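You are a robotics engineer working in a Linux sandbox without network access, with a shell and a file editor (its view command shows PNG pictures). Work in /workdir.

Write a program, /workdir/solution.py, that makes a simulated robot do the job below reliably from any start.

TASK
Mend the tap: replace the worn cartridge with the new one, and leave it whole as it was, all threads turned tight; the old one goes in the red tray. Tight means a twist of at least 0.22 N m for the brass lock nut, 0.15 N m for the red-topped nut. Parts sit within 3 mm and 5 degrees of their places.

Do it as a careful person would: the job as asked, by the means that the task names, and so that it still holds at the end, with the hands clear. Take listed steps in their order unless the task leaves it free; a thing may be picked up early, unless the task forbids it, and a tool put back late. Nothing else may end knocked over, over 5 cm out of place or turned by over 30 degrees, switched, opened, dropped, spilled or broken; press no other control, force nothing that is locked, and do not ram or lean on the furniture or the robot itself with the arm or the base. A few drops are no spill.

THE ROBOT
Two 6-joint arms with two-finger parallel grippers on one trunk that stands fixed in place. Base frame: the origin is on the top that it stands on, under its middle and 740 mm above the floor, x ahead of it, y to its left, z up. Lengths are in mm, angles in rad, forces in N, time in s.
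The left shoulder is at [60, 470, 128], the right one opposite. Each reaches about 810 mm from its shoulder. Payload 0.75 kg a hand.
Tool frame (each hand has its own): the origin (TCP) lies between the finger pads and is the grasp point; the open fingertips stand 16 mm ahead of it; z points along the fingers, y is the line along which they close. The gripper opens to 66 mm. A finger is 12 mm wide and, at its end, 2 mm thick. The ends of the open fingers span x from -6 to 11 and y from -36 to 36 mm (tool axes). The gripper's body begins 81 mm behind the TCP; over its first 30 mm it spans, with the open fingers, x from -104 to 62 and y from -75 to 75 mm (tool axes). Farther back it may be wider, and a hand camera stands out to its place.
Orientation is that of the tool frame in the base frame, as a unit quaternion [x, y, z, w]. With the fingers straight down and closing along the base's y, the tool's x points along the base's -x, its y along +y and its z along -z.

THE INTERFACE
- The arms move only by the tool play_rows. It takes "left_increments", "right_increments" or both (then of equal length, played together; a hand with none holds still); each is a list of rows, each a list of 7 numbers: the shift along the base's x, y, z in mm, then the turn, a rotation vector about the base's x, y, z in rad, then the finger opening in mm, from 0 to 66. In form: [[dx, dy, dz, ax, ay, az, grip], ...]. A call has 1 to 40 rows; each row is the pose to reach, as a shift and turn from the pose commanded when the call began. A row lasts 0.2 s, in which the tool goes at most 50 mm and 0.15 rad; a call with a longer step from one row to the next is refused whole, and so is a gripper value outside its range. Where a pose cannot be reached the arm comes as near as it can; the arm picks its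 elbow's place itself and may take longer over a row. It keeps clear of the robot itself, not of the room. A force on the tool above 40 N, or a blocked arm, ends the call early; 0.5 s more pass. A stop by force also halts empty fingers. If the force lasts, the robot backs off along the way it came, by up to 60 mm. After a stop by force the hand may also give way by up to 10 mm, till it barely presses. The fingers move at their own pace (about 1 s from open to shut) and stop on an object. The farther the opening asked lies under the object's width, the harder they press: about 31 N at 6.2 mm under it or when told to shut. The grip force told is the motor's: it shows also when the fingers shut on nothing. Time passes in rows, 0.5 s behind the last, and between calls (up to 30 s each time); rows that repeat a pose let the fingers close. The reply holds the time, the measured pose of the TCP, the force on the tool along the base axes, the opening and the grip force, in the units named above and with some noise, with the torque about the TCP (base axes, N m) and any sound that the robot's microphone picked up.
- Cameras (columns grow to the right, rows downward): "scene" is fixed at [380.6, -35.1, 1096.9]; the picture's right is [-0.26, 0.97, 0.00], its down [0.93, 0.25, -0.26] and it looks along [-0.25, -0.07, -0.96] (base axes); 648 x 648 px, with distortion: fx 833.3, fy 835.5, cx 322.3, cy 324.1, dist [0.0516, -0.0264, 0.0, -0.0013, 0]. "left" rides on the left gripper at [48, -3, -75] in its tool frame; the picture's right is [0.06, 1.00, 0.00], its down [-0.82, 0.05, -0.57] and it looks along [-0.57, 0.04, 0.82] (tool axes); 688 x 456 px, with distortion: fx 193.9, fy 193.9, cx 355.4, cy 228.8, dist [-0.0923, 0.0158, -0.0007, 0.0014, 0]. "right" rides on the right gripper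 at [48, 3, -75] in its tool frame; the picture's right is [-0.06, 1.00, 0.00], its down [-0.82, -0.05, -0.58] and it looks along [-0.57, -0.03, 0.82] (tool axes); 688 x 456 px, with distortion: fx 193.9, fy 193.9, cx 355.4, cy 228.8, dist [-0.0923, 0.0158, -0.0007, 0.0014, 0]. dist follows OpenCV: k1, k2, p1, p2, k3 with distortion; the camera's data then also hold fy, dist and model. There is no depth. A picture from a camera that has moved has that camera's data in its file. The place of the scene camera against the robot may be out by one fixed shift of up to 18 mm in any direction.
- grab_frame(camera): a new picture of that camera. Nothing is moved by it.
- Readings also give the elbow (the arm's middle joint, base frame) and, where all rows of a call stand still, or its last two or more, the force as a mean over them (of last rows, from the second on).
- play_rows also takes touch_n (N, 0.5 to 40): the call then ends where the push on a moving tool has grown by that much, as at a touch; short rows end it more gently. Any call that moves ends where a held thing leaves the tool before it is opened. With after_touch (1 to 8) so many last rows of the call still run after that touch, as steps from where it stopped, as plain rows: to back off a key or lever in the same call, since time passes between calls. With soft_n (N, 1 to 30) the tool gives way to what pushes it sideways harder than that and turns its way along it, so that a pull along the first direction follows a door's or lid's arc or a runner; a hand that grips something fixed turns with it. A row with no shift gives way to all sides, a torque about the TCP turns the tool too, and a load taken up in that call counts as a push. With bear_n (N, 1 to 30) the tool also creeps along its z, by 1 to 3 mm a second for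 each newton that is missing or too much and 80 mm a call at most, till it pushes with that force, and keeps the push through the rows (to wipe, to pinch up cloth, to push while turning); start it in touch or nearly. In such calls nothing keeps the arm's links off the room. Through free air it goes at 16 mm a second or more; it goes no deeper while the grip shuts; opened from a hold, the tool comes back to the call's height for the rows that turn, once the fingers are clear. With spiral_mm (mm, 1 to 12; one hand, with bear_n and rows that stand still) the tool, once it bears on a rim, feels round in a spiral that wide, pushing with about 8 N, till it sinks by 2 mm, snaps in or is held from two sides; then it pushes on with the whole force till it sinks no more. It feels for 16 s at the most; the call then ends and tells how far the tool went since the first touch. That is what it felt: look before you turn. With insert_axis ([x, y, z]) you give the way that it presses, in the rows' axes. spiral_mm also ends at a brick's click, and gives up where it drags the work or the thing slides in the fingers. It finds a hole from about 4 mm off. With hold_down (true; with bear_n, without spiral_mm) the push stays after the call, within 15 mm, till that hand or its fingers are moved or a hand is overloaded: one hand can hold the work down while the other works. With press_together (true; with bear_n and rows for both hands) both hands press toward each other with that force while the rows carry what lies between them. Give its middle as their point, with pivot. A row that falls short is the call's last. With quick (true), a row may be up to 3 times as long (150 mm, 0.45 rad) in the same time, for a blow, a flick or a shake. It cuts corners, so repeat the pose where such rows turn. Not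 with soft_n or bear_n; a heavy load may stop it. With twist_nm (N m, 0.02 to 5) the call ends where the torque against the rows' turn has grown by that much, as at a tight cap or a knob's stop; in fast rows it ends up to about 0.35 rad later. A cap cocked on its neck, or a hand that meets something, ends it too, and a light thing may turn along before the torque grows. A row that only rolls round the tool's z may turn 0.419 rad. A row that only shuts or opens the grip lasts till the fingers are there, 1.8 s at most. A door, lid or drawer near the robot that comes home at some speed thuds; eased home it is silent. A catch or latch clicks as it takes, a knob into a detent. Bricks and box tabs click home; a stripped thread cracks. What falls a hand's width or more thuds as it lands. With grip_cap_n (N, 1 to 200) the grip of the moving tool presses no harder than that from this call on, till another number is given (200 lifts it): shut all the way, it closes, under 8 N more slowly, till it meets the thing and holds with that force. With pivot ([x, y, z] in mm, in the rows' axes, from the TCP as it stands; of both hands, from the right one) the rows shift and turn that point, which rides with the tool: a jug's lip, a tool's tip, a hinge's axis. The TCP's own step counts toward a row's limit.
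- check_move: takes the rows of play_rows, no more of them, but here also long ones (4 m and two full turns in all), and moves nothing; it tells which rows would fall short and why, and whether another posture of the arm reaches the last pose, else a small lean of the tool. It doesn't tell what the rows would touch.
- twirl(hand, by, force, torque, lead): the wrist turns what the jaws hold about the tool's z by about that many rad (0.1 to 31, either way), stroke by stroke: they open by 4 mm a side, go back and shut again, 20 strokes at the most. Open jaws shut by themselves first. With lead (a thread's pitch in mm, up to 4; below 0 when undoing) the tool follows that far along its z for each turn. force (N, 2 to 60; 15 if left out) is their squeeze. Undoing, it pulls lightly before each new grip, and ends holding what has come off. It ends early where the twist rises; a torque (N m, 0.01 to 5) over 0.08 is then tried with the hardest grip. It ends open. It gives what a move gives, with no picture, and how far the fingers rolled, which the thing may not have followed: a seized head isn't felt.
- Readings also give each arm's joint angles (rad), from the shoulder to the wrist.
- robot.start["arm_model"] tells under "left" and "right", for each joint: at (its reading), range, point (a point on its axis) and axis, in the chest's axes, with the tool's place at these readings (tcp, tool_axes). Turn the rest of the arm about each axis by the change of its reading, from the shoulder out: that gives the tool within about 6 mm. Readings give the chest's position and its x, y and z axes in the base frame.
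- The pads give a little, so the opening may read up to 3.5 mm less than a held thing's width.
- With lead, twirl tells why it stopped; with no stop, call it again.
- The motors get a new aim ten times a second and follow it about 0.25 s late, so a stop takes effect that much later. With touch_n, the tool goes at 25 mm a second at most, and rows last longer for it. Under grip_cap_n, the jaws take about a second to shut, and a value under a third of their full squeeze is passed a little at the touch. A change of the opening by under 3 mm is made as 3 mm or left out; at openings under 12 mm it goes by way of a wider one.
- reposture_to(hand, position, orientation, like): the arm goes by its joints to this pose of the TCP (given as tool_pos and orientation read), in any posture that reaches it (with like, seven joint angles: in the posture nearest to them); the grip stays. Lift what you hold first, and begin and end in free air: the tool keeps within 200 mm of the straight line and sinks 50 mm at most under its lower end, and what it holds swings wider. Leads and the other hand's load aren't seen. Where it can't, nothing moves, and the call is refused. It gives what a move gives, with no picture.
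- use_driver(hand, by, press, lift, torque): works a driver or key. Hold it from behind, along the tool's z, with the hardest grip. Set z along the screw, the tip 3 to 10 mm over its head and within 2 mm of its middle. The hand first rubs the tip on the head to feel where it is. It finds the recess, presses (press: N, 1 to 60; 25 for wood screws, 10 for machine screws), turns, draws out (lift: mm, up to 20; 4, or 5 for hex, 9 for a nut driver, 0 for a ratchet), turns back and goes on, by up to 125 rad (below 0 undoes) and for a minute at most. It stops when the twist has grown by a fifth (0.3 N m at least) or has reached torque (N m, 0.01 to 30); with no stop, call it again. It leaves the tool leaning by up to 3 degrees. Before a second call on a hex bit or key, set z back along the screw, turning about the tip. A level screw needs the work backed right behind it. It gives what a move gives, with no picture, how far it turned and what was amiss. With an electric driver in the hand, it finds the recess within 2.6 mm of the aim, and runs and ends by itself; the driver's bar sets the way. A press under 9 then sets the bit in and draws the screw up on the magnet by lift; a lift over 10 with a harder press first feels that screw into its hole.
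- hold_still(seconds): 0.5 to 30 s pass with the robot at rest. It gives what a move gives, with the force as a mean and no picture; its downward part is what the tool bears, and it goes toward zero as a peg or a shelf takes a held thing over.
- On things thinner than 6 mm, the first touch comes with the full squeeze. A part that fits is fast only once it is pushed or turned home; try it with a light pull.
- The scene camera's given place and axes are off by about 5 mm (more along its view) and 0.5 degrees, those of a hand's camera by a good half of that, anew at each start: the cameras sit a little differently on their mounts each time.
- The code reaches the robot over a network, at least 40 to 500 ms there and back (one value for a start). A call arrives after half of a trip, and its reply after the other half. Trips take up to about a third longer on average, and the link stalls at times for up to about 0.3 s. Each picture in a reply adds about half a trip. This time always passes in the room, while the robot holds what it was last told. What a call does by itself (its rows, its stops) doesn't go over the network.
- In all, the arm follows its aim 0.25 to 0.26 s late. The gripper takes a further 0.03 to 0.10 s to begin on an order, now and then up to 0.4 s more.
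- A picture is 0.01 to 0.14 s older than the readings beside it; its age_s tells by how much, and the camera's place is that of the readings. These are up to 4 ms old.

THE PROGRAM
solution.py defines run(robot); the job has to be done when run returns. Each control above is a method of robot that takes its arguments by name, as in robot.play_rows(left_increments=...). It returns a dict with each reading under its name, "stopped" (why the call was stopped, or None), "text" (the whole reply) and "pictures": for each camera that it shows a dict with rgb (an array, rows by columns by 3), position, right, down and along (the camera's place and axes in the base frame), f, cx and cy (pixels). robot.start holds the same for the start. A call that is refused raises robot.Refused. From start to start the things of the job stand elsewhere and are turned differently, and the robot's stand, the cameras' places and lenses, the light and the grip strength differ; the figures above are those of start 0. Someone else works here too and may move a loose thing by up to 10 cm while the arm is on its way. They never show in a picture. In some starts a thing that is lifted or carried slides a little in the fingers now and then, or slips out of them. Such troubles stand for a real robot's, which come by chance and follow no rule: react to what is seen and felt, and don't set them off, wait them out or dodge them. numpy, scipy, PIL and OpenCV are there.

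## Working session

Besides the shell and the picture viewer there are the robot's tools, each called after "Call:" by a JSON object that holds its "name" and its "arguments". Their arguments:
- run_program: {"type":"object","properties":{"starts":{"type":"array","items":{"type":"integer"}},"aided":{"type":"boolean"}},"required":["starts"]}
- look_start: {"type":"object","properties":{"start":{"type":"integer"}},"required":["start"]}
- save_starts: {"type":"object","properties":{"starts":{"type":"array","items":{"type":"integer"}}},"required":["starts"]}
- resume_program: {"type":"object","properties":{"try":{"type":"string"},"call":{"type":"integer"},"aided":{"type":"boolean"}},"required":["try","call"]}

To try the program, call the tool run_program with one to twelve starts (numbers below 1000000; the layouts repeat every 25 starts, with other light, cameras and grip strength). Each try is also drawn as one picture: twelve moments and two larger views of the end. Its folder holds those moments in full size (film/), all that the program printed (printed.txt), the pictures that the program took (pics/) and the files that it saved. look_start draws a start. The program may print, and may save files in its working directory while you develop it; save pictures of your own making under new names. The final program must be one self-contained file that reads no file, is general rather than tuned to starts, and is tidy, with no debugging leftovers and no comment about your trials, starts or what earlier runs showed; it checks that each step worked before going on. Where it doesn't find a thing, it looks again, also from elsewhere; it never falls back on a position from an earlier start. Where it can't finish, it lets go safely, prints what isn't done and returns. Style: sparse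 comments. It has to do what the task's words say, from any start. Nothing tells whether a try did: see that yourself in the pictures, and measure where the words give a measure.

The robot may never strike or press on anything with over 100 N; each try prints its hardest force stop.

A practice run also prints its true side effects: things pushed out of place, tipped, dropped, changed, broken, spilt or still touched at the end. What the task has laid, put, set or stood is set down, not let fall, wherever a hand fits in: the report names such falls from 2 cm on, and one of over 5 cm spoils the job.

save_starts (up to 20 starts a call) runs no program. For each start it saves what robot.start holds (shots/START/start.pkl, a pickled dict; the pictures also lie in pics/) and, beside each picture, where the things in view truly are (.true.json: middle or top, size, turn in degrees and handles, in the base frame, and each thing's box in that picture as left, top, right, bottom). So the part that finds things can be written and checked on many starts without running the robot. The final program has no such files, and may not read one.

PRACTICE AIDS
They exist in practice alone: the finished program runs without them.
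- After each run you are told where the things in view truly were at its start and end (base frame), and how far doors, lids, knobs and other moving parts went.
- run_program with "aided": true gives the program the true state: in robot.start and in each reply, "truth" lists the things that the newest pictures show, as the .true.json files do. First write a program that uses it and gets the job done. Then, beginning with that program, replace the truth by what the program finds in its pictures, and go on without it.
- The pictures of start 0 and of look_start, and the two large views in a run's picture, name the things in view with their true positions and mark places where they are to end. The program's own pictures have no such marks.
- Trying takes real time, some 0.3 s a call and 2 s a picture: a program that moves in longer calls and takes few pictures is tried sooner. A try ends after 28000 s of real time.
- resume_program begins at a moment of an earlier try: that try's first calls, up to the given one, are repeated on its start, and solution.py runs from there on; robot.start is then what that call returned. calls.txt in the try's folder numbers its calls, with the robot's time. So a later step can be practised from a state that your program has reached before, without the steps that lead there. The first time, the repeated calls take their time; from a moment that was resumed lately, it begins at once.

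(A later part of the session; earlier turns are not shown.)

Call:
{"name": "run_program", "arguments": {"starts": [0,1,2,5,6,7,13,18,19,21,22,24], "aided": true}}

```text
start 0: the program ran to its end; ended at 846 s after 558 calls; force stops 0; side effects: none; picture: runs/029_start0/film.png
truly, at the start (base frame, mm): new cartridge middle [116.0, -299.0, 44.0], turned 72.0 degrees; cross handle middle [115.0, -50.0, 138.0], turned 90.0 degrees; gold dome cover middle [115.0, -50.0, 99.0], turned 90.0 degrees; red-topped nut top [-135.0, -50.0, 0.0], turned 90.0 degrees; scrap tray top [112.0, 124.0, 4.0], turned 96.0 degrees
truly, at the end (base frame, mm): cross handle middle [115.0, -49.0, 138.0], turned 90.0 degrees; brass lock nut middle [115.0, -50.0, 95.0], turned -134.0 degrees; gold dome cover middle [115.0, -50.0, 99.0], turned 90.0 degrees; red-topped nut top [-135.0, -50.0, 0.0], turned 90.0 degrees; worn cartridge middle [105.0, 122.0, 48.0], turned 90.0 degrees; scrap tray top [112.0, 124.0, 4.0], turned 96.0 degrees
right [107.74 -46.61   0.07] [ 0.3 -0.  -0.5 -0.2  2.2  0.2 -1.2] [-1.6 -0.8 -2. ] n 16 rms 0.87
left [112.82 -52.07  -2.33] [-0.4  0.   0.2 -0.   1.  -0.2  4.4] [ 0.5  0.1 -3.5] n 16 rms 0.62
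main right tray [102. 131.   4.] new [ 110. -297.    0.]
0 strip red-topped nut   from call  41  t=172 real=195 at=[-121.3  -80.    -1.5] axis=[ 0.  -0.3]
the cross handle does not stand where it was set down
1 strip cross handle     from call  98  t=216 real=243 at=None axis=[0.4 0. ]
  #139 comes_loose<take_off<fetch  ['heard: pop']
2 strip dome cover       from call 129  t=254 real=283 at=[ -60.4 -141.    -2.7] axis=[0.5 0.2]
3 strip lock nut         from call 156  t=397 real=418 at=[130.2  81.9   0.1] axis=[0.3 0.2]
4 scrap worn cartridge   from call 250  t=442 real=452 at=[-10.6 172.5   4. ] axis=[0. 0.]
5 fit new cartridge      from call 279  t=485 real=480 at=[ 0.  0. 76.] axis=[0. 0.]
6 fit lock nut           from call 308  t=617 real=576 at=[ 0.  0. 81.] axis=[0.3 0.2]
  #437 bear<press_home<fit  ['heard: snap']
7 fit dome cover         from call 395  t=674 real=628 at=[ 0.  0. 79.] axis=[0.5 0.2]
8 fit cross handle       from call 440  t=721 real=681 at=[  0.   0. 124.] axis=[0.4 0. ]
9 fit red-topped nut     from call 475  t=840 real=810 at=[  0.   0. 152.] axis=[ 0.  -0.3]
end at call 556

start 1: the program did not end by itself; ended at 26019 s after 18198 calls; force stops 0; side effects: tap nut is still touched; picture: runs/029_start1/film.png
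truly, at the start (base frame, mm): new cartridge middle [146.0, -302.0, 44.0], turned -72.0 degrees; cross handle middle [115.0, 0.0, 138.0], turned 90.0 degrees; gold dome cover middle [115.0, 0.0, 99.0], turned 90.0 degrees; red-topped nut top [-135.0, 0.0, 0.0], turned 90.0 degrees; worn cartridge middle [115.0, 0.0, 120.0], turned 90.0 degrees; scrap tray top [173.0, 219.0, 4.0], turned 87.0 degrees; red tray middle [173.0, 219.0, 15.0], turned 87.0 degrees
truly, at the end (base frame, mm): new cartridge middle [114.0, 0.0, 120.0], turned -72.0 degrees; cross handle middle [23.0, -122.0, 14.0], turned 83.0 degrees; brass lock nut middle [115.0, 0.0, 96.0], turned -63.0 degrees; gold dome cover middle [153.0, -153.0, 20.0], turned 118.0 degrees; red-topped nut top [-135.0, 0.0, 0.0], turned 90.0 degrees; worn cartridge middle [173.0, 218.0, 48.0], turned 90.0 degrees; scrap tray top [173.0, 219.0, 4.0], turned 87.0 degrees; red tray middle [173.0, 219.0, 15.0], turned 87.0 degrees; tap leaflet middle [-192.0, 54.0, 133.0], turned 87.0 degrees
right [101.38   1.89   2.15] [ 0.8 -0.  -0.4 -0.6  2.9  2.4 -3.2] [ 3.3  1.5 -2.3] n 16 rms 0.77
left [119.23   3.23  -2.96] [ 0.5  0.   0.3  0.4 -1.8  0.1  0.7] [ 5.7 -2.  -2.8] n 16 rms 0.58
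main right tray [158. 225.   6.] new [ 136. -299.    2.]
0 strip red-topped nut   from call  41  t=232 real=262 at=[ 110.2 -101.2    0.8] axis=[ 0.3 -0.1]
1 strip cross handle     from call 128  t=272 real=305 at=[ -91.8 -121.5   -1.2] axis=[0.6 0. ]
  #162 fingers<grip<take_off  ['heard: pop']
2 strip dome cover       from call 153  t=314 real=346 at=[  39.2 -151.4   -0.3] axis=[-0.   0.5]
3 strip lock nut         from call 178  t=948 real=870 at=[ -40.5 -209.9   -4.1] axis=[0.5 0.2]
4 scrap worn cartridge   from call 637  t=996 real=902 at=[ 56.2 218.9   4. ] axis=[0. 0.]
5 fit new cartridge      from call 664  t=1044 real=938 at=[ 0.  0. 76.] axis=[0. 0.]

start 2: the program ran to its end; ended at 880 s after 608 calls; force stops 0; side effects: tap top is still touched; picture: runs/029_start2/film.png
truly, at the start (base frame, mm): new cartridge middle [174.0, -120.0, 44.0], turned -117.0 degrees; cross handle middle [115.0, 0.0, 138.0], turned 90.0 degrees; gold dome cover middle [115.0, 0.0, 99.0], turned 90.0 degrees; red-topped nut top [-135.0, 0.0, 0.0], turned 90.0 degrees; scrap tray top [123.0, 220.0, 4.0], turned 74.0 degrees; red tray middle [123.0, 220.0, 15.0], turned 74.0 degrees
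truly, at the end (base frame, mm): new cartridge middle [115.0, 0.0, 120.0], turned -100.0 degrees; cross handle middle [115.0, 0.0, 138.0], turned 89.0 degrees; gold dome cover middle [115.0, 0.0, 99.0], turned 91.0 degrees; red-topped nut top [-135.0, 0.0, 0.0], turned 90.0 degrees; worn cartridge middle [114.0, 217.0, 48.0], turned 90.0 degrees; scrap tray top [123.0, 220.0, 4.0], turned 74.0 degrees; red tray middle [123.0, 220.0, 15.0], turned 74.0 degrees; tap leaflet middle [-235.0, -23.0, 133.0], turned 103.0 degrees
right [110.36   2.39  -1.2 ] [ 0.9 -0.  -0.2  0.1  3.  -0.7 -0.8] [ 0.7  1.9 -3.9] n 16 rms 0.61
left [121.1    3.41  -3.95] [ 0.5  0.   0.7  0.5 -2.2 -0.3 -0.2] [ 0.7 -1.  -0. ] n 16 rms 0.70
main right tray [112. 227.   3.] new [ 170. -113.   -1.]
0 strip red-topped nut   from call  41  t=179 real=206 at=[ -90.4 -120.3    0.3] axis=[ 0.4 -0.2]
1 strip cross handle     from call 103  t=217 real=249 at=[ -19.7 -158.8   -0.4] axis=[ 0.2 -0.1]
  #140 fingers<grip<take_off  ['heard: pop']
2 strip dome cover       from call 130  t=255 real=289 at=[ 131.7 -169.7    0.3] axis=[-0.6 -0.1]
3 strip lock nut         from call 156  t=404 real=441 at=[-109.6 -199.4   -1.6] axis=[ 0.1 -0.4]
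4 scrap worn cartridge   from call 263  t=447 real=475 at=[ -2.6 218.1   4.1] axis=[0. 0.]
5 fit new cartridge      from call 290  t=490 real=505 at=[ 0.  0. 76.] axis=[0. 0.]
6 fit lock nut           from call 320  t=675 real=666 at=[ 0.  0. 81.] axis=[ 0.1 -0.4]
  #497 bear<press_home<fit  ['heard: snap']
7 fit dome cover         from call 459  t=728 real=721 at=[ 0.  0. 79.] axis=[-0.6 -0.1]
8 fit cross handle       from call 500  t=761 real=755 at=[  0.   0. 124.] axis=[ 0.2 -0.1]
  #607 screw_on<fit<carry_out stopped in row 2 (right hand): the held thing left the tool; the commanded pose is now the measured one 
the red-topped nut slipped out of the fingers
FAILED at call 608 Lost('the red-topped nut slipped out of the fingers')

start 5: the program ran to its end; ended at 865 s after 560 calls; force stops 0; side effects: none; picture: runs/029_start5/film.png
truly, at the start (base frame, mm): new cartridge middle [188.0, -200.0, 44.0], turned 58.0 degrees; cross handle middle [115.0, -100.0, 138.0], turned 90.0 degrees; gold dome cover middle [115.0, -100.0, 99.0], turned 90.0 degrees; scrap tray top [175.0, 149.0, 4.0], turned 55.0 degrees
truly, at the end (base frame, mm): new cartridge middle [115.0, -100.0, 120.0], turned 69.0 degrees; cross handle middle [115.0, -100.0, 138.0], turned 90.0 degrees; gold dome cover middle [115.0, -100.0, 99.0], turned 91.0 degrees; worn cartridge middle [170.0, 148.0, 48.0], turned 80.0 degrees; scrap tray top [175.0, 149.0, 4.0], turned 55.0 degrees; red tray middle [175.0, 149.0, 15.0], turned 55.0 degrees; tap leaflet middle [-262.0, -174.0, 133.0], turned 93.0 degrees
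right [ 120.77 -101.77   -1.64] [ 0.1  0.  -0.   0.1  0.4 -1.8  2.8] [-3.6  1.2  4.2] n 16 rms 0.72
left [ 108.09 -108.21    2.56] [-1.4 -0.  -0.3 -1.1  5.4 -2.   0.4] [-0.8  1.3  3.5] n 13 rms 0.67
main right tray [180. 157.   2.] new [ 196. -206.   -2.]
0 strip red-topped nut   from call  37  t=174 real=192 at=[-129.4  -20.3    2.2] axis=[ 0.1 -0.2]
1 strip cross handle     from call 101  t=213 real=236 at=[-111.6  -99.2   -0.1] axis=[ 0.3 -0.2]
  #137 fingers<grip<take_off  ['heard: pop']
the dome cover does not stand where it was set down
2 strip dome cover       from call 127  t=258 real=280 at=None axis=[-0.5 -0.4]
3 strip lock nut         from call 158  t=382 real=393 at=[   9.7 -159.6   -0.9] axis=[-0.2 -0.1]
4 scrap worn cartridge   from call 234  t=460 real=449 at=[ 56.6 245.2   4. ] axis=[0. 0.]
5 fit new cartridge      from call 283  t=504 real=477 at=[ 0.  0. 76.] axis=[0. 0.]
6 fit lock nut           from call 314  t=638 real=578 at=[ 0.  0. 81.] axis=[-0.2 -0.1]
  #440 bear<press_home<fit  ['heard: snap']
7 fit dome cover         from call 403  t=693 real=634 at=[ 0.  0. 79.] axis=[-0.5 -0.4]
8 fit cross handle       from call 443  t=730 real=676 at=[  0.   0. 124.] axis=[ 0.3 -0.2]
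  #559 screw_on<fit<carry_out stopped in row 2 (right hand): the held thing left the tool; the commanded pose is now the measured one 
the red-topped nut slipped out of the fingers
FAILED at call 560 Lost('the red-topped nut slipped out of the fingers')

start 6: the program ran to its end; ended at 886 s after 498 calls; force stops 0; side effects: none; picture: runs/029_start6/film.png
truly, at the start (base frame, mm): new cartridge middle [247.0, -120.0, 44.0], turned -100.0 degrees; cross handle middle [115.0, 50.0, 138.0], turned 90.0 degrees; gold dome cover middle [115.0, 50.0, 99.0], turned 90.0 degrees; scrap tray top [154.0, 295.0, 4.0], turned 98.0 degrees; red tray middle [154.0, 295.0, 15.0], turned 98.0 degrees
truly, at the end (base frame, mm): cross handle middle [115.0, 49.0, 138.0], turned 91.0 degrees; gold dome cover middle [115.0, 50.0, 99.0], turned 91.0 degrees; worn cartridge middle [153.0, 294.0, 48.0], turned 90.0 degrees; scrap tray top [154.0, 295.0, 4.0], turned 98.0 degrees; red tray middle [154.0, 295.0, 15.0], turned 98.0 degrees
right [120.48  50.7    2.19] [ 0.4 -0.   0.3 -1.3  0.3 -0.3 -0.9] [0.4 0.8 1.8] n 13 rms 0.88
left [114.71  52.61  -1.23] [ 1.   0.  -0.2  0.5 -2.4  1.1  3.7] [ 4.4  2.7 -5.4] n 16 rms 0.73
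main left tray [150. 306.   3.] new [ 249. -117.   -1.]
0 strip red-topped nut   from call  38  t=191 real=216 at=[-122.4   79.8   -0.5] axis=[0.3 0.2]
1 strip cross handle     from call 101  t=233 real=267 at=[108.4 100.   -0.5] axis=[ 0.4 -0.2]
  #138 comes_loose<take_off<fetch  ['heard: pop']
2 strip dome cover       from call 126  t=280 real=316 at=[119.7 -80.    0.4] axis=[-0.3  0.1]
3 strip lock nut         from call 154  t=405 real=433 at=[-90.8 160.1  -1.1] axis=[0.4 0.3]
4 scrap worn cartridge   from call 219  t=445 real=468 at=[ 38.2 243.2   4. ] axis=[0. 0.]
5 fit new cartridge      from call 244  t=498 real=502 at=[ 0.  0. 76.] axis=[0. 0.]
6 fit lock nut           from call 275  t=646 real=619 at=[ 0.  0. 81.] axis=[0.4 0.3]
  #391 bear<press_home<fit  ['heard: snap']
7 fit dome cover         from call 356  t=705 real=679 at=[ 0.  0. 79.] axis=[-0.3  0.1]
8 fit cross handle       from call 394  t=746 real=726 at=[  0.   0. 124.] axis=[ 0.4 -0.2]
9 fit red-topped nut     from call 421  t=879 real=862 at=[  0.   0. 152.] axis=[0.3 0.2]
end at call 496

start 7: the program ran to its end; ended at 881 s after 541 calls; force stops 0; side effects: none; picture: runs/029_start7/film.png
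truly, at the start (base frame, mm): new cartridge middle [19.0, -153.0, 44.0], turned -122.0 degrees; cross handle middle [115.0, -100.0, 138.0], turned 90.0 degrees; gold dome cover middle [115.0, -100.0, 99.0], turned 90.0 degrees; red-topped nut top [-135.0, -100.0, 0.0], turned 90.0 degrees; scrap tray top [183.0, 135.0, 4.0], turned 122.0 degrees
truly, at the end (base frame, mm): cross handle middle [115.0, -100.0, 138.0], turned 90.0 degrees; gold dome cover middle [115.0, -100.0, 99.0], turned 90.0 degrees; red-topped nut top [-135.0, -100.0, 0.0], turned 90.0 degrees; worn cartridge middle [177.0, 133.0, 48.0], turned 85.0 degrees; scrap tray top [183.0, 135.0, 4.0], turned 122.0 degrees; red tray middle [183.0, 135.0, 15.0], turned 122.0 degrees
right [ 121.13 -100.67   -0.07] [-0.3  0.   0.4 -0.5 -0.9 -0.8  2.8] [ 5.8  3.4 -4.8] n 16 rms 0.60
left [ 121.81 -100.1     0.34] [ 0.5  0.  -0.  -0.1 -0.4 -1.7 -0.8] [ 0.3 -1.2 -4.9] n 13 rms 0.58
main right tray [191. 142.   4.] new [  25. -155.   -0.]
0 strip red-topped nut   from call  37  t=179 real=192 at=[  99.7 -109.2   -0.4] axis=[-0.2  0.3]
1 strip cross handle     from call 101  t=223 real=242 at=[120.1  91.1  -0.9] axis=[-0. -0.]
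  #138 comes_loose<take_off<fetch  ['heard: pop']
2 strip dome cover       from call 128  t=263 real=281 at=[ -38.4 -151.3   -0.6] axis=[-0.6  0.5]
3 strip lock nut         from call 153  t=378 real=391 at=[-140.8 -128.9   -1.4] axis=[-0.1  0. ]
4 scrap worn cartridge   from call 218  t=465 real=449 at=[ 62.8 231.7   4. ] axis=[0. 0.]
5 fit new cartridge      from call 270  t=509 real=476 at=[ 0.  0. 76.] axis=[0. 0.]
6 fit lock nut           from call 298  t=636 real=574 at=[ 0.  0. 81.] axis=[-0.1  0. ]
  #415 bear<press_home<fit  ['heard: snap']
7 fit dome cover         from call 378  t=691 real=626 at=[ 0.  0. 79.] axis=[-0.6  0.5]
8 fit cross handle       from call 418  t=736 real=673 at=[  0.   0. 124.] axis=[-0. -0.]
9 fit red-topped nut     from call 448  t=874 real=795 at=[  0.   0. 152.] axis=[-0.2  0.3]
end at call 539

start 13: the program ran to its end; ended at 255 s after 155 calls; force stops 0; side effects: tap cover is still touched; picture: runs/029_start13/film.png
truly, at the start (base frame, mm): new cartridge middle [211.0, 0.0, 44.0], turned 96.0 degrees; cross handle middle [115.0, 50.0, 138.0], turned 90.0 degrees; gold dome cover middle [115.0, 50.0, 99.0], turned 90.0 degrees; red-topped nut top [-135.0, 50.0, 0.0], turned 90.0 degrees; scrap tray top [198.0, 257.0, 4.0], turned 116.0 degrees; red tray middle [198.0, 257.0, 15.0], turned 116.0 degrees
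truly, at the end (base frame, mm): new cartridge middle [211.0, 0.0, 44.0], turned 96.0 degrees; cross handle middle [52.0, 186.0, 14.0], turned 45.0 degrees; brass lock nut middle [115.0, 50.0, 95.0], turned 90.0 degrees; gold dome cover middle [245.0, 120.0, 20.0], turned 171.0 degrees; red-topped nut top [-135.0, 50.0, 0.0], turned 90.0 degrees; worn cartridge middle [115.0, 50.0, 120.0], turned 90.0 degrees; red tray middle [198.0, 257.0, 15.0], turned 116.0 degrees; tap leaflet middle [-201.0, 58.0, 133.0], turned 83.0 degrees
right [135.45  46.21  -1.23] [-1.5  0.   0.5 -0.5 -4.7 -1.4 -2. ] [ 0.   1.9 -1.3] n 16 rms 0.61
left [106.34  47.99  -1.98] [-0.1 -0.  -0.4  0.4  0.7  1.1 -2.4] [ 1.2 -0.3 -0.2] n 16 rms 0.62
main left tray [193. 261.   2.] new [202.  -3.  -2.]
0 strip red-topped nut   from call  41  t=185 real=211 at=[-121.5   77.9   -0.4] axis=[0.2 0.1]
1 strip cross handle     from call 111  t=225 real=256 at=[-61.8 136.2  -0.8] axis=[0.5 0.1]
  #148 comes_loose<take_off<fetch  ['heard: pop']
the dome cover slipped out of the fingers
FAILED at call 155 Lost('the dome cover slipped out of the fingers')

start 18: the program did not end by itself; ended at 26311 s after 17859 calls; force stops 0; side effects: tap nut is still touched; picture: runs/029_start18/film.png
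truly, at the start (base frame, mm): new cartridge middle [142.0, 37.0, 44.0], turned 137.0 degrees; cross handle middle [15.0, 100.0, 138.0], turned 90.0 degrees; gold dome cover middle [15.0, 100.0, 99.0], turned 90.0 degrees; scrap tray top [112.0, 272.0, 4.0], turned 102.0 degrees; red tray middle [112.0, 272.0, 15.0], turned 102.0 degrees
truly, at the end (base frame, mm): new cartridge middle [15.0, 99.0, 120.0], turned -101.0 degrees; cross handle middle [124.0, -51.0, 14.0], turned -17.0 degrees; brass lock nut middle [15.0, 100.0, 96.0], turned -5.0 degrees; gold dome cover middle [-76.0, 297.0, 20.0], turned 1.0 degrees; worn cartridge middle [116.0, 268.0, 48.0], turned 45.0 degrees; scrap tray top [112.0, 271.0, 4.0], turned 102.0 degrees; red tray middle [112.0, 271.0, 15.0], turned 102.0 degrees; tap leaflet middle [-236.0, -31.0, 133.0], turned 87.0 degrees
right [ 22.16 100.75   0.69] [ 0.4 -0.   0.7 -1.4  0.1 -1.8 -2.7] [0.7 2.4 3.8] n 11 rms 0.60
left [ 5.98 98.62 -2.82] [-0.8 -0.  -0.6  0.1  2.6  1.2  2.7] [-4.7  2.7  3.9] n 16 rms 0.90
main left tray [110. 276.   1.] new [133.  33.  -3.]
0 strip red-topped nut   from call  38  t=347 real=375 at=[-91.  119.4  -0.6] axis=[0.2 0.4]
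1 strip cross handle     from call 223  t=396 real=423 at=[ 109.3 -150.7    7.6] axis=[0.5 0.4]
  #261 comes_loose<take_off<fetch  ['heard: pop']
2 strip dome cover       from call 250  t=447 real=460 at=[-89.3 197.4  -4.6] axis=[0.2 0.9]
3 strip lock nut         from call 277  t=826 real=768 at=[-191.6  168.9   -2.5] axis=[0.2 0.7]
4 scrap worn cartridge   from call 528  t=870 real=796 at=[100.9 168.7   4. ] axis=[0. 0.]
5 fit new cartridge      from call 553  t=915 real=824 at=[ 0.  0. 76.] axis=[0. 0.]

start 19: the program ran to its end; ended at 482 s after 243 calls; force stops 0; side effects: tap worn is still touched; picture: runs/029_start19/film.png
truly, at the start (base frame, mm): new cartridge middle [163.0, -29.0, 44.0], turned -68.0 degrees; cross handle middle [115.0, 100.0, 138.0], turned 90.0 degrees; gold dome cover middle [115.0, 100.0, 99.0], turned 90.0 degrees; red-topped nut top [-135.0, 100.0, 0.0], turned 90.0 degrees; worn cartridge middle [115.0, 100.0, 120.0], turned 90.0 degrees; scrap tray top [181.0, 299.0, 4.0], turned 62.0 degrees; red tray middle [181.0, 299.0, 15.0], turned 62.0 degrees
truly, at the end (base frame, mm): new cartridge middle [163.0, -29.0, 44.0], turned -68.0 degrees; cross handle middle [13.0, 205.0, 14.0], turned -45.0 degrees; brass lock nut middle [255.0, 166.0, 15.0], turned -154.0 degrees; gold dome cover middle [244.0, 18.0, 20.0], turned 172.0 degrees; worn cartridge middle [115.0, 98.0, 134.0], turned 90.0 degrees; scrap tray top [181.0, 299.0, 4.0], turned 62.0 degrees; red tray middle [181.0, 299.0, 15.0], turned 62.0 degrees; tap leaflet middle [-231.0, 16.0, 133.0], turned 92.0 degrees
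right [104.57 103.11   3.4 ] [ 0.7 -0.  -0.3 -0.3  2.9  0.5  1.9] [-1.9 -2.9  4.4] n 13 rms 0.68
left [109.44  98.11  -3.56] [-0.3 -0.  -0.2  0.2  0.8  0.7 -3. ] [-0.7 -1.   4.7] n 18 rms 0.90
main left tray [176. 304.   0.] new [156. -33.  -4.]
0 strip red-topped nut   from call  40  t=220 real=225 at=[-130.4   28.3   -0.3] axis=[0.1 0.4]
1 strip cross handle     from call 109  t=266 real=270 at=[-101.1  106.8   -0.2] axis=[ 0.5 -0.1]
  #145 comes_loose<take_off<fetch  ['heard: pop']
2 strip dome cover       from call 135  t=314 real=310 at=[129.4 -81.4   0.7] axis=[-0.1  0.6]
3 strip lock nut         from call 161  t=458 real=433 at=[140.3  66.2   0.8] axis=[0.5 0.8]
  #242 move<take_off<fetch stopped in row 5 (left hand): the held thing left the tool; the commanded pose is now the measured one 
the worn cartridge slipped out of the fingers
FAILED at call 243 Lost('the worn cartridge slipped out of the fingers')

start 21: the program ran to its end; ended at 430 s after 236 calls; force stops 0; side effects: tap worn is still touched; picture: runs/029_start21/film.png
truly, at the start (base frame, mm): new cartridge middle [231.0, -145.0, 44.0], turned -99.0 degrees; cross handle middle [115.0, -100.0, 138.0], turned 90.0 degrees; gold dome cover middle [115.0, -100.0, 99.0], turned 90.0 degrees; red-topped nut top [-135.0, -100.0, 0.0], turned 90.0 degrees; scrap tray top [139.0, 106.0, 4.0], turned 89.0 degrees
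truly, at the end (base frame, mm): new cartridge middle [231.0, -145.0, 44.0], turned -99.0 degrees; cross handle middle [16.0, -209.0, 14.0], turned 134.0 degrees; brass lock nut middle [248.0, -19.0, 15.0], turned -144.0 degrees; gold dome cover middle [177.0, -238.0, 20.0], turned 148.0 degrees; red-topped nut top [-135.0, -100.0, 0.0], turned 90.0 degrees; worn cartridge middle [114.0, -100.0, 149.0], turned 90.0 degrees; scrap tray top [139.0, 106.0, 4.0], turned 89.0 degrees; red tray middle [139.0, 106.0, 15.0], turned 89.0 degrees; tap leaflet middle [-263.0, -148.0, 133.0], turned 89.0 degrees
right [111.58 -98.35  -2.2 ] [ 0.5 -0.  -0.   0.1  1.5  0.5 -0.1] [-4.1 -0.5  2.8] n 16 rms 0.77
left [120.22 -97.15   1.41] [ 0.7  0.  -0.4  1.2 -0.9 -1.2 -1.6] [-3.8  3.7  5.2] n 11 rms 0.56
main right tray [135. 112.   2.] new [ 228. -142.   -2.]
0 strip red-topped nut   from call  37  t=187 real=207 at=[-128.6  -18.9    1.3] axis=[ 0.1 -0.2]
1 strip cross handle     from call  99  t=232 real=256 at=[ -99.2 -109.3    0.8] axis=[ 0.4 -0.2]
  #136 comes_loose<take_off<fetch  ['heard: pop']
the dome cover does not stand where it was set down
2 strip dome cover       from call 126  t=278 real=302 at=None axis=[-0.5 -0.3]
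3 strip lock nut         from call 155  t=409 real=424 at=[132.7  81.1   0.1] axis=[-0.3 -0.3]
FAILED at call 236 Trouble('a place is out of reach of the right arm')

start 22: the program ran to its end; ended at 853 s after 515 calls; force stops 0; side effects: none; picture: runs/029_start22/film.png
truly, at the start (base frame, mm): new cartridge middle [161.0, -91.0, 44.0], turned -58.0 degrees; cross handle middle [115.0, 50.0, 138.0], turned 90.0 degrees; gold dome cover middle [115.0, 50.0, 99.0], turned 90.0 degrees; red-topped nut top [-135.0, 50.0, 0.0], turned 90.0 degrees; scrap tray top [190.0, 254.0, 4.0], turned 61.0 degrees; red tray middle [190.0, 254.0, 15.0], turned 61.0 degrees
truly, at the end (base frame, mm): cross handle middle [115.0, 50.0, 138.0], turned 90.0 degrees; gold dome cover middle [115.0, 50.0, 99.0], turned 91.0 degrees; red-topped nut top [-135.0, 50.0, 0.0], turned 90.0 degrees; worn cartridge middle [187.0, 255.0, 48.0], turned 90.0 degrees; scrap tray top [190.0, 254.0, 4.0], turned 61.0 degrees; red tray middle [190.0, 254.0, 15.0], turned 61.0 degrees
right [113.74  51.44   0.99] [ 0.8 -0.  -0.4 -0.4  2.3 -1.2 -0.3] [ 1.2 -2.2  0.9] n 13 rms 0.80
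left [111.27  47.39   1.02] [-0.9 -0.  -0.  -0.8  3.2 -0.4  0.4] [-3.6  2.7  4.7] n 16 rms 0.61
main left tray [189. 256.   5.] new [154. -96.   1.]
0 strip red-topped nut   from call  38  t=186 real=200 at=[-119.    81.2   -0.8] axis=[ 0.1 -0.2]
1 strip cross handle     from call 104  t=227 real=243 at=[119.5 -81.4   2.2] axis=[ 0.8 -0.4]
  #139 fingers<grip<take_off  ['heard: pop']
2 strip dome cover       from call 130  t=267 real=285 at=[-70.  140.8  -1. ] axis=[-0.  -0.3]
3 strip lock nut         from call 154  t=390 real=398 at=[-201.2   69.2   -0.4] axis=[ 0.3 -0.4]
4 scrap worn cartridge   from call 224  t=433 real=429 at=[ 72.6 203.4   4. ] axis=[0. 0.]
5 fit new cartridge      from call 252  t=477 real=459 at=[ 0.  0. 76.] axis=[0. 0.]
6 fit lock nut           from call 280  t=628 real=571 at=[ 0.  0. 81.] axis=[ 0.3 -0.4]
  #404 bear<press_home<fit  ['heard: snap']
7 fit dome cover         from call 367  t=684 real=624 at=[ 0.  0. 79.] axis=[-0.  -0.3]
8 fit cross handle       from call 407  t=722 real=666 at=[  0.   0. 124.] axis=[ 0.8 -0.4]
9 fit red-topped nut     from call 434  t=846 real=792 at=[  0.   0. 152.] axis=[ 0.1 -0.2]
end at call 513

start 24: the program ran to its end; ended at 430 s after 224 calls; force stops 0; side effects: tap worn is still touched; picture: runs/029_start24/film.png
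truly, at the start (base frame, mm): new cartridge middle [279.0, -139.0, 44.0], turned 99.0 degrees; cross handle middle [115.0, -100.0, 138.0], turned 90.0 degrees; gold dome cover middle [115.0, -100.0, 99.0], turned 90.0 degrees; red-topped nut top [-135.0, -100.0, 0.0], turned 90.0 degrees; scrap tray top [132.0, 154.0, 4.0], turned 56.0 degrees
truly, at the end (base frame, mm): new cartridge middle [279.0, -139.0, 44.0], turned 99.0 degrees; cross handle middle [227.0, 2.0, 14.0], turned 84.0 degrees; brass lock nut middle [216.0, -208.0, 15.0], turned -64.0 degrees; gold dome cover middle [6.0, -198.0, 20.0], turned 73.0 degrees; red-topped nut top [-135.0, -100.0, 0.0], turned 90.0 degrees; worn cartridge middle [115.0, -99.0, 148.0], turned 90.0 degrees; scrap tray top [132.0, 154.0, 4.0], turned 56.0 degrees; red tray middle [132.0, 154.0, 15.0], turned 56.0 degrees; tap leaflet middle [-228.0, -27.0, 133.0], turned 72.0 degrees
right [112.13 -98.2   -2.73] [ 0.3 -0.   0.1  0.2  1.3  0.  -2. ] [-5.4  2.8  2.7] n 16 rms 0.71
left [118.11 -99.37  -0.34] [ 0.9  0.   0.1 -0.1 -2.6  1.4 -0.9] [ 3.9 -1.6 -2.4] n 13 rms 0.61
main right tray [126. 163.   1.] new [ 277. -136.   -3.]
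0 strip red-topped nut   from call  36  t=186 real=199 at=[-128.9  -18.     1.6] axis=[-0.2 -0.3]
1 strip cross handle     from call  93  t=236 real=249 at=[111.3 102.4  -0.1] axis=[ 0.1 -0.4]
  #131 comes_loose<take_off<fetch  ['heard: pop']
2 strip dome cover       from call 121  t=279 real=290 at=[-109.5  -98.9    0.3] axis=[-0.5 -0.3]
3 strip lock nut         from call 146  t=410 real=408 at=[ 100.8 -107.9   -0.5] axis=[-0.5 -0.4]
FAILED at call 224 Trouble('a place is out of reach of the right arm')
```

```bash
cd /workdir; du -sh runs/029*; for s in 1 18; do echo == $s; grep -v "^     fit" runs/029_start$s/log.txt | awk '/==== 6/,0' | cut -c1-170 | sed -n '28,50p'; done
```

```text
23M	runs/029_start0
23M	runs/029_start1
13M	runs/029_start13
22M	runs/029_start18
15M	runs/029_start19
24M	runs/029_start2
15M	runs/029_start21
22M	runs/029_start22
16M	runs/029_start24
26M	runs/029_start5
21M	runs/029_start6
24M	runs/029_start7
== 1
#721 t=1087 r slack<release<regrip         p=[  1.2   1.3 109.7] tilt=[0.  0.4] yaw=-0.51 open=46.9 gf=33 F=[0.3 0.  1. ] Mz=-0.11 dev=[-1 -3  0  2 -1 -1]  
#722 t=1088 r fingers<release<regrip       p=[  1.    1.5 109.9] tilt=[-0.1  0.4] yaw=-0.51 open=60.9 gf=0 F=[-0.3  0.3 -0.2] Mz=-0.08 dev=[ 0 -3  1  0 -1  0]  
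#723 t=1089 r roll<regrip<screw_on         p=[  1.3   1.5 110. ] tilt=[0.  0.4] yaw=-0.31 open=60.9 gf=0 F=[-0.9  0.5 -0.5] Mz=-0.14 dev=[-4 -3  0  1 -1 -7]  
#724 t=1091 r settle<regrip<screw_on       p=[  0.4   0.6 110. ] tilt=[-0.3 -0. ] yaw=-0.31 open=60.9 gf=0 F=[1.3 5.7 1.1] Mz=0.10 dev=[ 6 -4  8 -1 -1  6]  
#725 t=1092 r fingers<grip<regrip          p=[  0.1   1.6 110. ] tilt=[-0.2  0.4] yaw=-0.32 open=46.2 gf=33 F=[1.9 6.5 0.8] Mz=0.14 dev=[ 5 -2  4 -1  9  3]  
#726 t=1094 r bear<screw_on<fit            p=[  0.1   1.6 110. ] tilt=[-0.1  0.4] yaw=-0.32 open=46.2 gf=33 F=[0.8 3.  9.9] Mz=0.01 dev=[-1 16 13  2  0 -1]  
#727 t=1095 r roll<screw_on<fit            p=[  0.1   1.8 109.9] tilt=[-0.2  0.4] yaw=-0.61 open=46.2 gf=32 F=[ 1.6  5.4 10.5] Mz=0.14 dev=[ 0 15 13  0  1 12]  
#728 t=1096 r slack<release<regrip         p=[  0.1   1.9 109.9] tilt=[-0.2  0.4] yaw=-0.61 open=46.2 gf=33 F=[-0.4 -5.9 -4.3] Mz=0.04 dev=[ 0 -3  0  0  0  0]  
#729 t=1098 r fingers<release<regrip       p=[ -0.8   1.6 109.5] tilt=[-0.4  0.4] yaw=-0.61 open=60.2 gf=0 F=[-0.5 -2.4 -1.4] Mz=-0.03 dev=[-1 -3 -2 -2 -1 -2]  
#730 t=1099 r roll<regrip<screw_on         p=[  0.1   1.  109.9] tilt=[-0.1  0.3] yaw=-0.31 open=60.2 gf=0 F=[-0.5 -5.6 -1.4] Mz=-0.10 dev=[ 0  0 -4  1  0 -6]  
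#731 t=1101 r fingers<grip<regrip          p=[  0.1   1.9 109.9] tilt=[-0.1  0.5] yaw=-0.31 open=46.6 gf=33 F=[ 0.  -3.3 -0. ] Mz=0.03 dev=[-1  0 -3  1  4 -2]  
#732 t=1102 r bear<screw_on<fit            p=[  0.    1.9 109.9] tilt=[-0.1  0.5] yaw=-0.31 open=46.6 gf=33 F=[ 0.7  7.3 11.1] Mz=0.01 dev=[ 0 16 13  0  0  0]  
#733 t=1103 r roll<screw_on<fit            p=[ -0.    2.5 109.6] tilt=[0.  0.7] yaw=-0.62 open=46.2 gf=33 F=[0.8 4.8 8.2] Mz=0.12 dev=[-1 16 11  1  5  2]  
#734 t=1104 r slack<release<regrip         p=[ -0.    2.5 109.6] tilt=[0.  0.7] yaw=-0.62 open=46.2 gf=32 F=[ 0.9  2.8 -0.5] Mz=0.07 dev=[ 0 -2 -1  0  0  0]  
#735 t=1106 r fingers<release<regrip       p=[ -0.3   3.  109.5] tilt=[-0.1  0.8] yaw=-0.62 open=60.2 gf=0 F=[0.8 5.8 0.2] Mz=0.02 dev=[ 0 -2 -1 -1  3  0]  
#736 t=1107 r roll<regrip<screw_on         p=[ -0.4   1.7 109.7] tilt=[-0.1  0.5] yaw=-0.32 open=60.2 gf=0 F=[-0.5 -3.1 -1.3] Mz=-0.09 dev=[-1 -1 -2  0 -1 -7]  
#737 t=1109 r settle<regrip<screw_on       p=[ -0.4   1.2 110.8] tilt=[-0.1  0.3] yaw=-0.31 open=60.2 gf=0 F=[-1.7 -9.9 -1.5] Mz=-0.09 dev=[-6  7 -7 -2  2 -3]  
#738 t=1110 r settle<regrip<screw_on       p=[  0.9  -0.2 109.1] tilt=[ 0.3 -0.1] yaw=-0.32 open=60.2 gf=0 F=[-0.   1.9  3.1] Mz=0.08 dev=[-4  7  6  2  2  1]  
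#739 t=1112 r fingers<grip<regrip          p=[  1.8   1.  108.2] tilt=[0.3 0.3] yaw=-0.32 open=45.6 gf=33 F=[-0.4 -1.4  0.8] Mz=-0.06 dev=[-2  7  3  1 11 -1]  
#740 t=1113 r bear<screw_on<fit            p=[  1.8   1.1 108.2] tilt=[0.3 0.3] yaw=-0.32 open=45.6 gf=33 F=[ 0.8  5.9 11.3] Mz=0.00 dev=[ 0 16 13  0  0  0]  
#741 t=1114 r roll<screw_on<fit            p=[  1.7   0.8 108.1] tilt=[0.2 0.3] yaw=-0.61 open=45.6 gf=32 F=[ 0.  -3.1  7. ] Mz=0.15 dev=[ 0 16 12  0  0  5]  
#742 t=1116 r slack<release<regrip         p=[  1.6   0.8 108.1] tilt=[0.2 0.3] yaw=-0.61 open=45.6 gf=33 F=[0.6 8.5 3.2] Mz=-0.03 dev=[ 0 -2 -1  0  0  0]  
#743 t=1117 r fingers<release<regrip       p=[  1.5   1.4 108.1] tilt=[0.3 0.4] yaw=-0.61 open=60.9 gf=0 F=[0.6 8.5 1.6] Mz=0.01 dev=[-1 -3  0  1  2 -1]  
== 18
#607 t=959 l slack<release<regrip         p=[  0.3   1.2 110. ] tilt=[-0.1 -0. ] yaw=0.72 open=45.4 gf=32 F=[ 0.  -0.7  0.6] Mz=-0.12 dev=[ 0 -2 -1  0  0  0]  
#608 t=960 l fingers<release<regrip       p=[  0.4   0.4 109.9] tilt=[-0.1 -0.3] yaw=0.72 open=60.5 gf=0 F=[-0.8 -3.9  0.1] Mz=0.06 dev=[ 1 -2 -2  0  5  0]  
#609 t=962 l roll<regrip<screw_on         p=[ -0.3   1.  110.1] tilt=[-0.3 -0.1] yaw=1.21 open=60.5 gf=0 F=[-0.4 -1.9  0. ] Mz=-0.12 dev=[ 0 -2  0 -1  0  8]  
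#610 t=964 l fingers<grip<regrip          p=[  0.2   0.7 110.2] tilt=[-0.2 -0.2] yaw=1.22 open=45.4 gf=32 F=[ 0.1  1.4 -0. ] Mz=-0.10 dev=[ 0 -2  0  1  1  1]  
#611 t=965 l bear<screw_on<fit            p=[  0.2   0.8 110.2] tilt=[-0.2 -0.2] yaw=1.22 open=45.4 gf=33 F=[-1.2 -0.4  8.9] Mz=0.07 dev=[ 0 14 12  0  0 -3]  
#612 t=966 l roll<screw_on<fit            p=[ -0.    0.9 110. ] tilt=[-0.3 -0.2] yaw=0.72 open=45.4 gf=33 F=[-1.3 -2.9 10.3] Mz=0.10 dev=[  0  14  11  -1   1 -10]  
#613 t=968 l slack<release<regrip         p=[ -0.    0.9 110. ] tilt=[-0.3 -0.2] yaw=0.72 open=45.4 gf=32 F=[-1.  -4.6  2.1] Mz=-0.14 dev=[ 0 -2 -1  0  0  0]  
#614 t=969 l fingers<release<regrip       p=[ -0.1   0.2 110. ] tilt=[-0.3 -0.4] yaw=0.72 open=60.5 gf=0 F=[-0.7 -4.   0.2] Mz=0.01 dev=[ 0 -2 -2  0  5  0]  
#615 t=971 l roll<regrip<screw_on         p=[  0.1   1.1 110.3] tilt=[-0.3 -0.1] yaw=1.21 open=60.5 gf=0 F=[ 0.   2.5 -0.9] Mz=-0.11 dev=[-1 -1 -2  0  0  7]  
#616 t=972 l fingers<grip<regrip          p=[  0.2   0.6 110.3] tilt=[-0.3 -0.3] yaw=1.22 open=45.8 gf=33 F=[-0.2 -1.8  0.4] Mz=-0.15 dev=[-1  0 -3  2  4 -3]  
#617 t=974 l bear<screw_on<fit            p=[  0.2   0.7 110.3] tilt=[-0.3 -0.3] yaw=1.22 open=45.8 gf=33 F=[-0.8 -3.1 11.1] Mz=0.10 dev=[ 1 13 13 -1 -2 -3]  
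#618 t=975 l roll<screw_on<fit            p=[ -0.    0.7 110.2] tilt=[-0.4 -0.2] yaw=0.72 open=45.8 gf=33 F=[-1.4 -3.6 12. ] Mz=0.16 dev=[ 1 13 13 -3 -2 -7]  
#619 t=976 l slack<release<regrip         p=[ -0.    0.7 110.1] tilt=[-0.4 -0.2] yaw=0.72 open=45.8 gf=32 F=[-0.9 -4.4  0.4] Mz=-0.15 dev=[ 0 -2 -1  0  0  0]  
#620 t=978 l fingers<release<regrip       p=[ -0.    0.6 110.2] tilt=[-0.3 -0.3] yaw=0.72 open=60.8 gf=0 F=[-0.9 -3.3 -0.9] Mz=0.05 dev=[ 0 -2 -2  1  2 -3]  
#621 t=979 l roll<regrip<screw_on         p=[  0.3   1.3 110.3] tilt=[-0.3 -0.1] yaw=1.21 open=60.8 gf=0 F=[-0.3  2.7 -1.5] Mz=-0.12 dev=[-2 -1 -3  2 -1  6]  
#622 t=981 l fingers<grip<regrip          p=[  0.3   0.8 110.4] tilt=[-0.3 -0.3] yaw=1.22 open=45.8 gf=32 F=[ 0.   0.8 -0.4] Mz=-0.13 dev=[-2 -1 -3  1  1 -1]  
#623 t=982 l bear<screw_on<fit            p=[  0.3   0.8 110.4] tilt=[-0.3 -0.3] yaw=1.22 open=45.8 gf=33 F=[-0.7 -2.6 10.9] Mz=0.08 dev=[ 0 14 12  0  0 -2]  
#624 t=984 l roll<screw_on<fit            p=[  0.1   0.8 110.2] tilt=[-0.4 -0.2] yaw=0.72 open=45.8 gf=33 F=[-0.9  2.   7.3] Mz=0.14 dev=[  0  13  12  -1   0 -12]  
#625 t=985 l slack<release<regrip         p=[ -0.    0.7 110.2] tilt=[-0.4 -0.2] yaw=0.72 open=45.8 gf=32 F=[-1.1 -5.2  2.5] Mz=-0.05 dev=[ 0 -3 -1  0  0  0]  
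#626 t=986 l fingers<release<regrip       p=[ -0.2  -0.  110. ] tilt=[-0.4 -0.5] yaw=0.72 open=60.8 gf=0 F=[-0.6 -5.2  0.5] Mz=-0.01 dev=[ 0 -2 -2  0  5 -1]  
#627 t=988 l roll<regrip<screw_on         p=[  0.4   0.3 110.1] tilt=[-0.2 -0.5] yaw=1.21 open=60.8 gf=0 F=[-0.4 -1.7 -0.7] Mz=-0.08 dev=[-1 -3 -1  2  1  4]  
#628 t=990 l fingers<grip<regrip          p=[ -0.1  -0.  110.1] tilt=[-0.2 -0.6] yaw=1.22 open=46.1 gf=33 F=[-0.4 -2.7  0.1] Mz=0.01 dev=[-2 -2 -2  2  4 -6]  
#629 t=991 l bear<screw_on<fit            p=[ -0.1  -0.  110.1] tilt=[-0.3 -0.8] yaw=1.22 open=46.1 gf=33 F=[-0.3 -2.8  8.8] Mz=-0.02 dev=[ 1 16  9 -2  5  2]  
```

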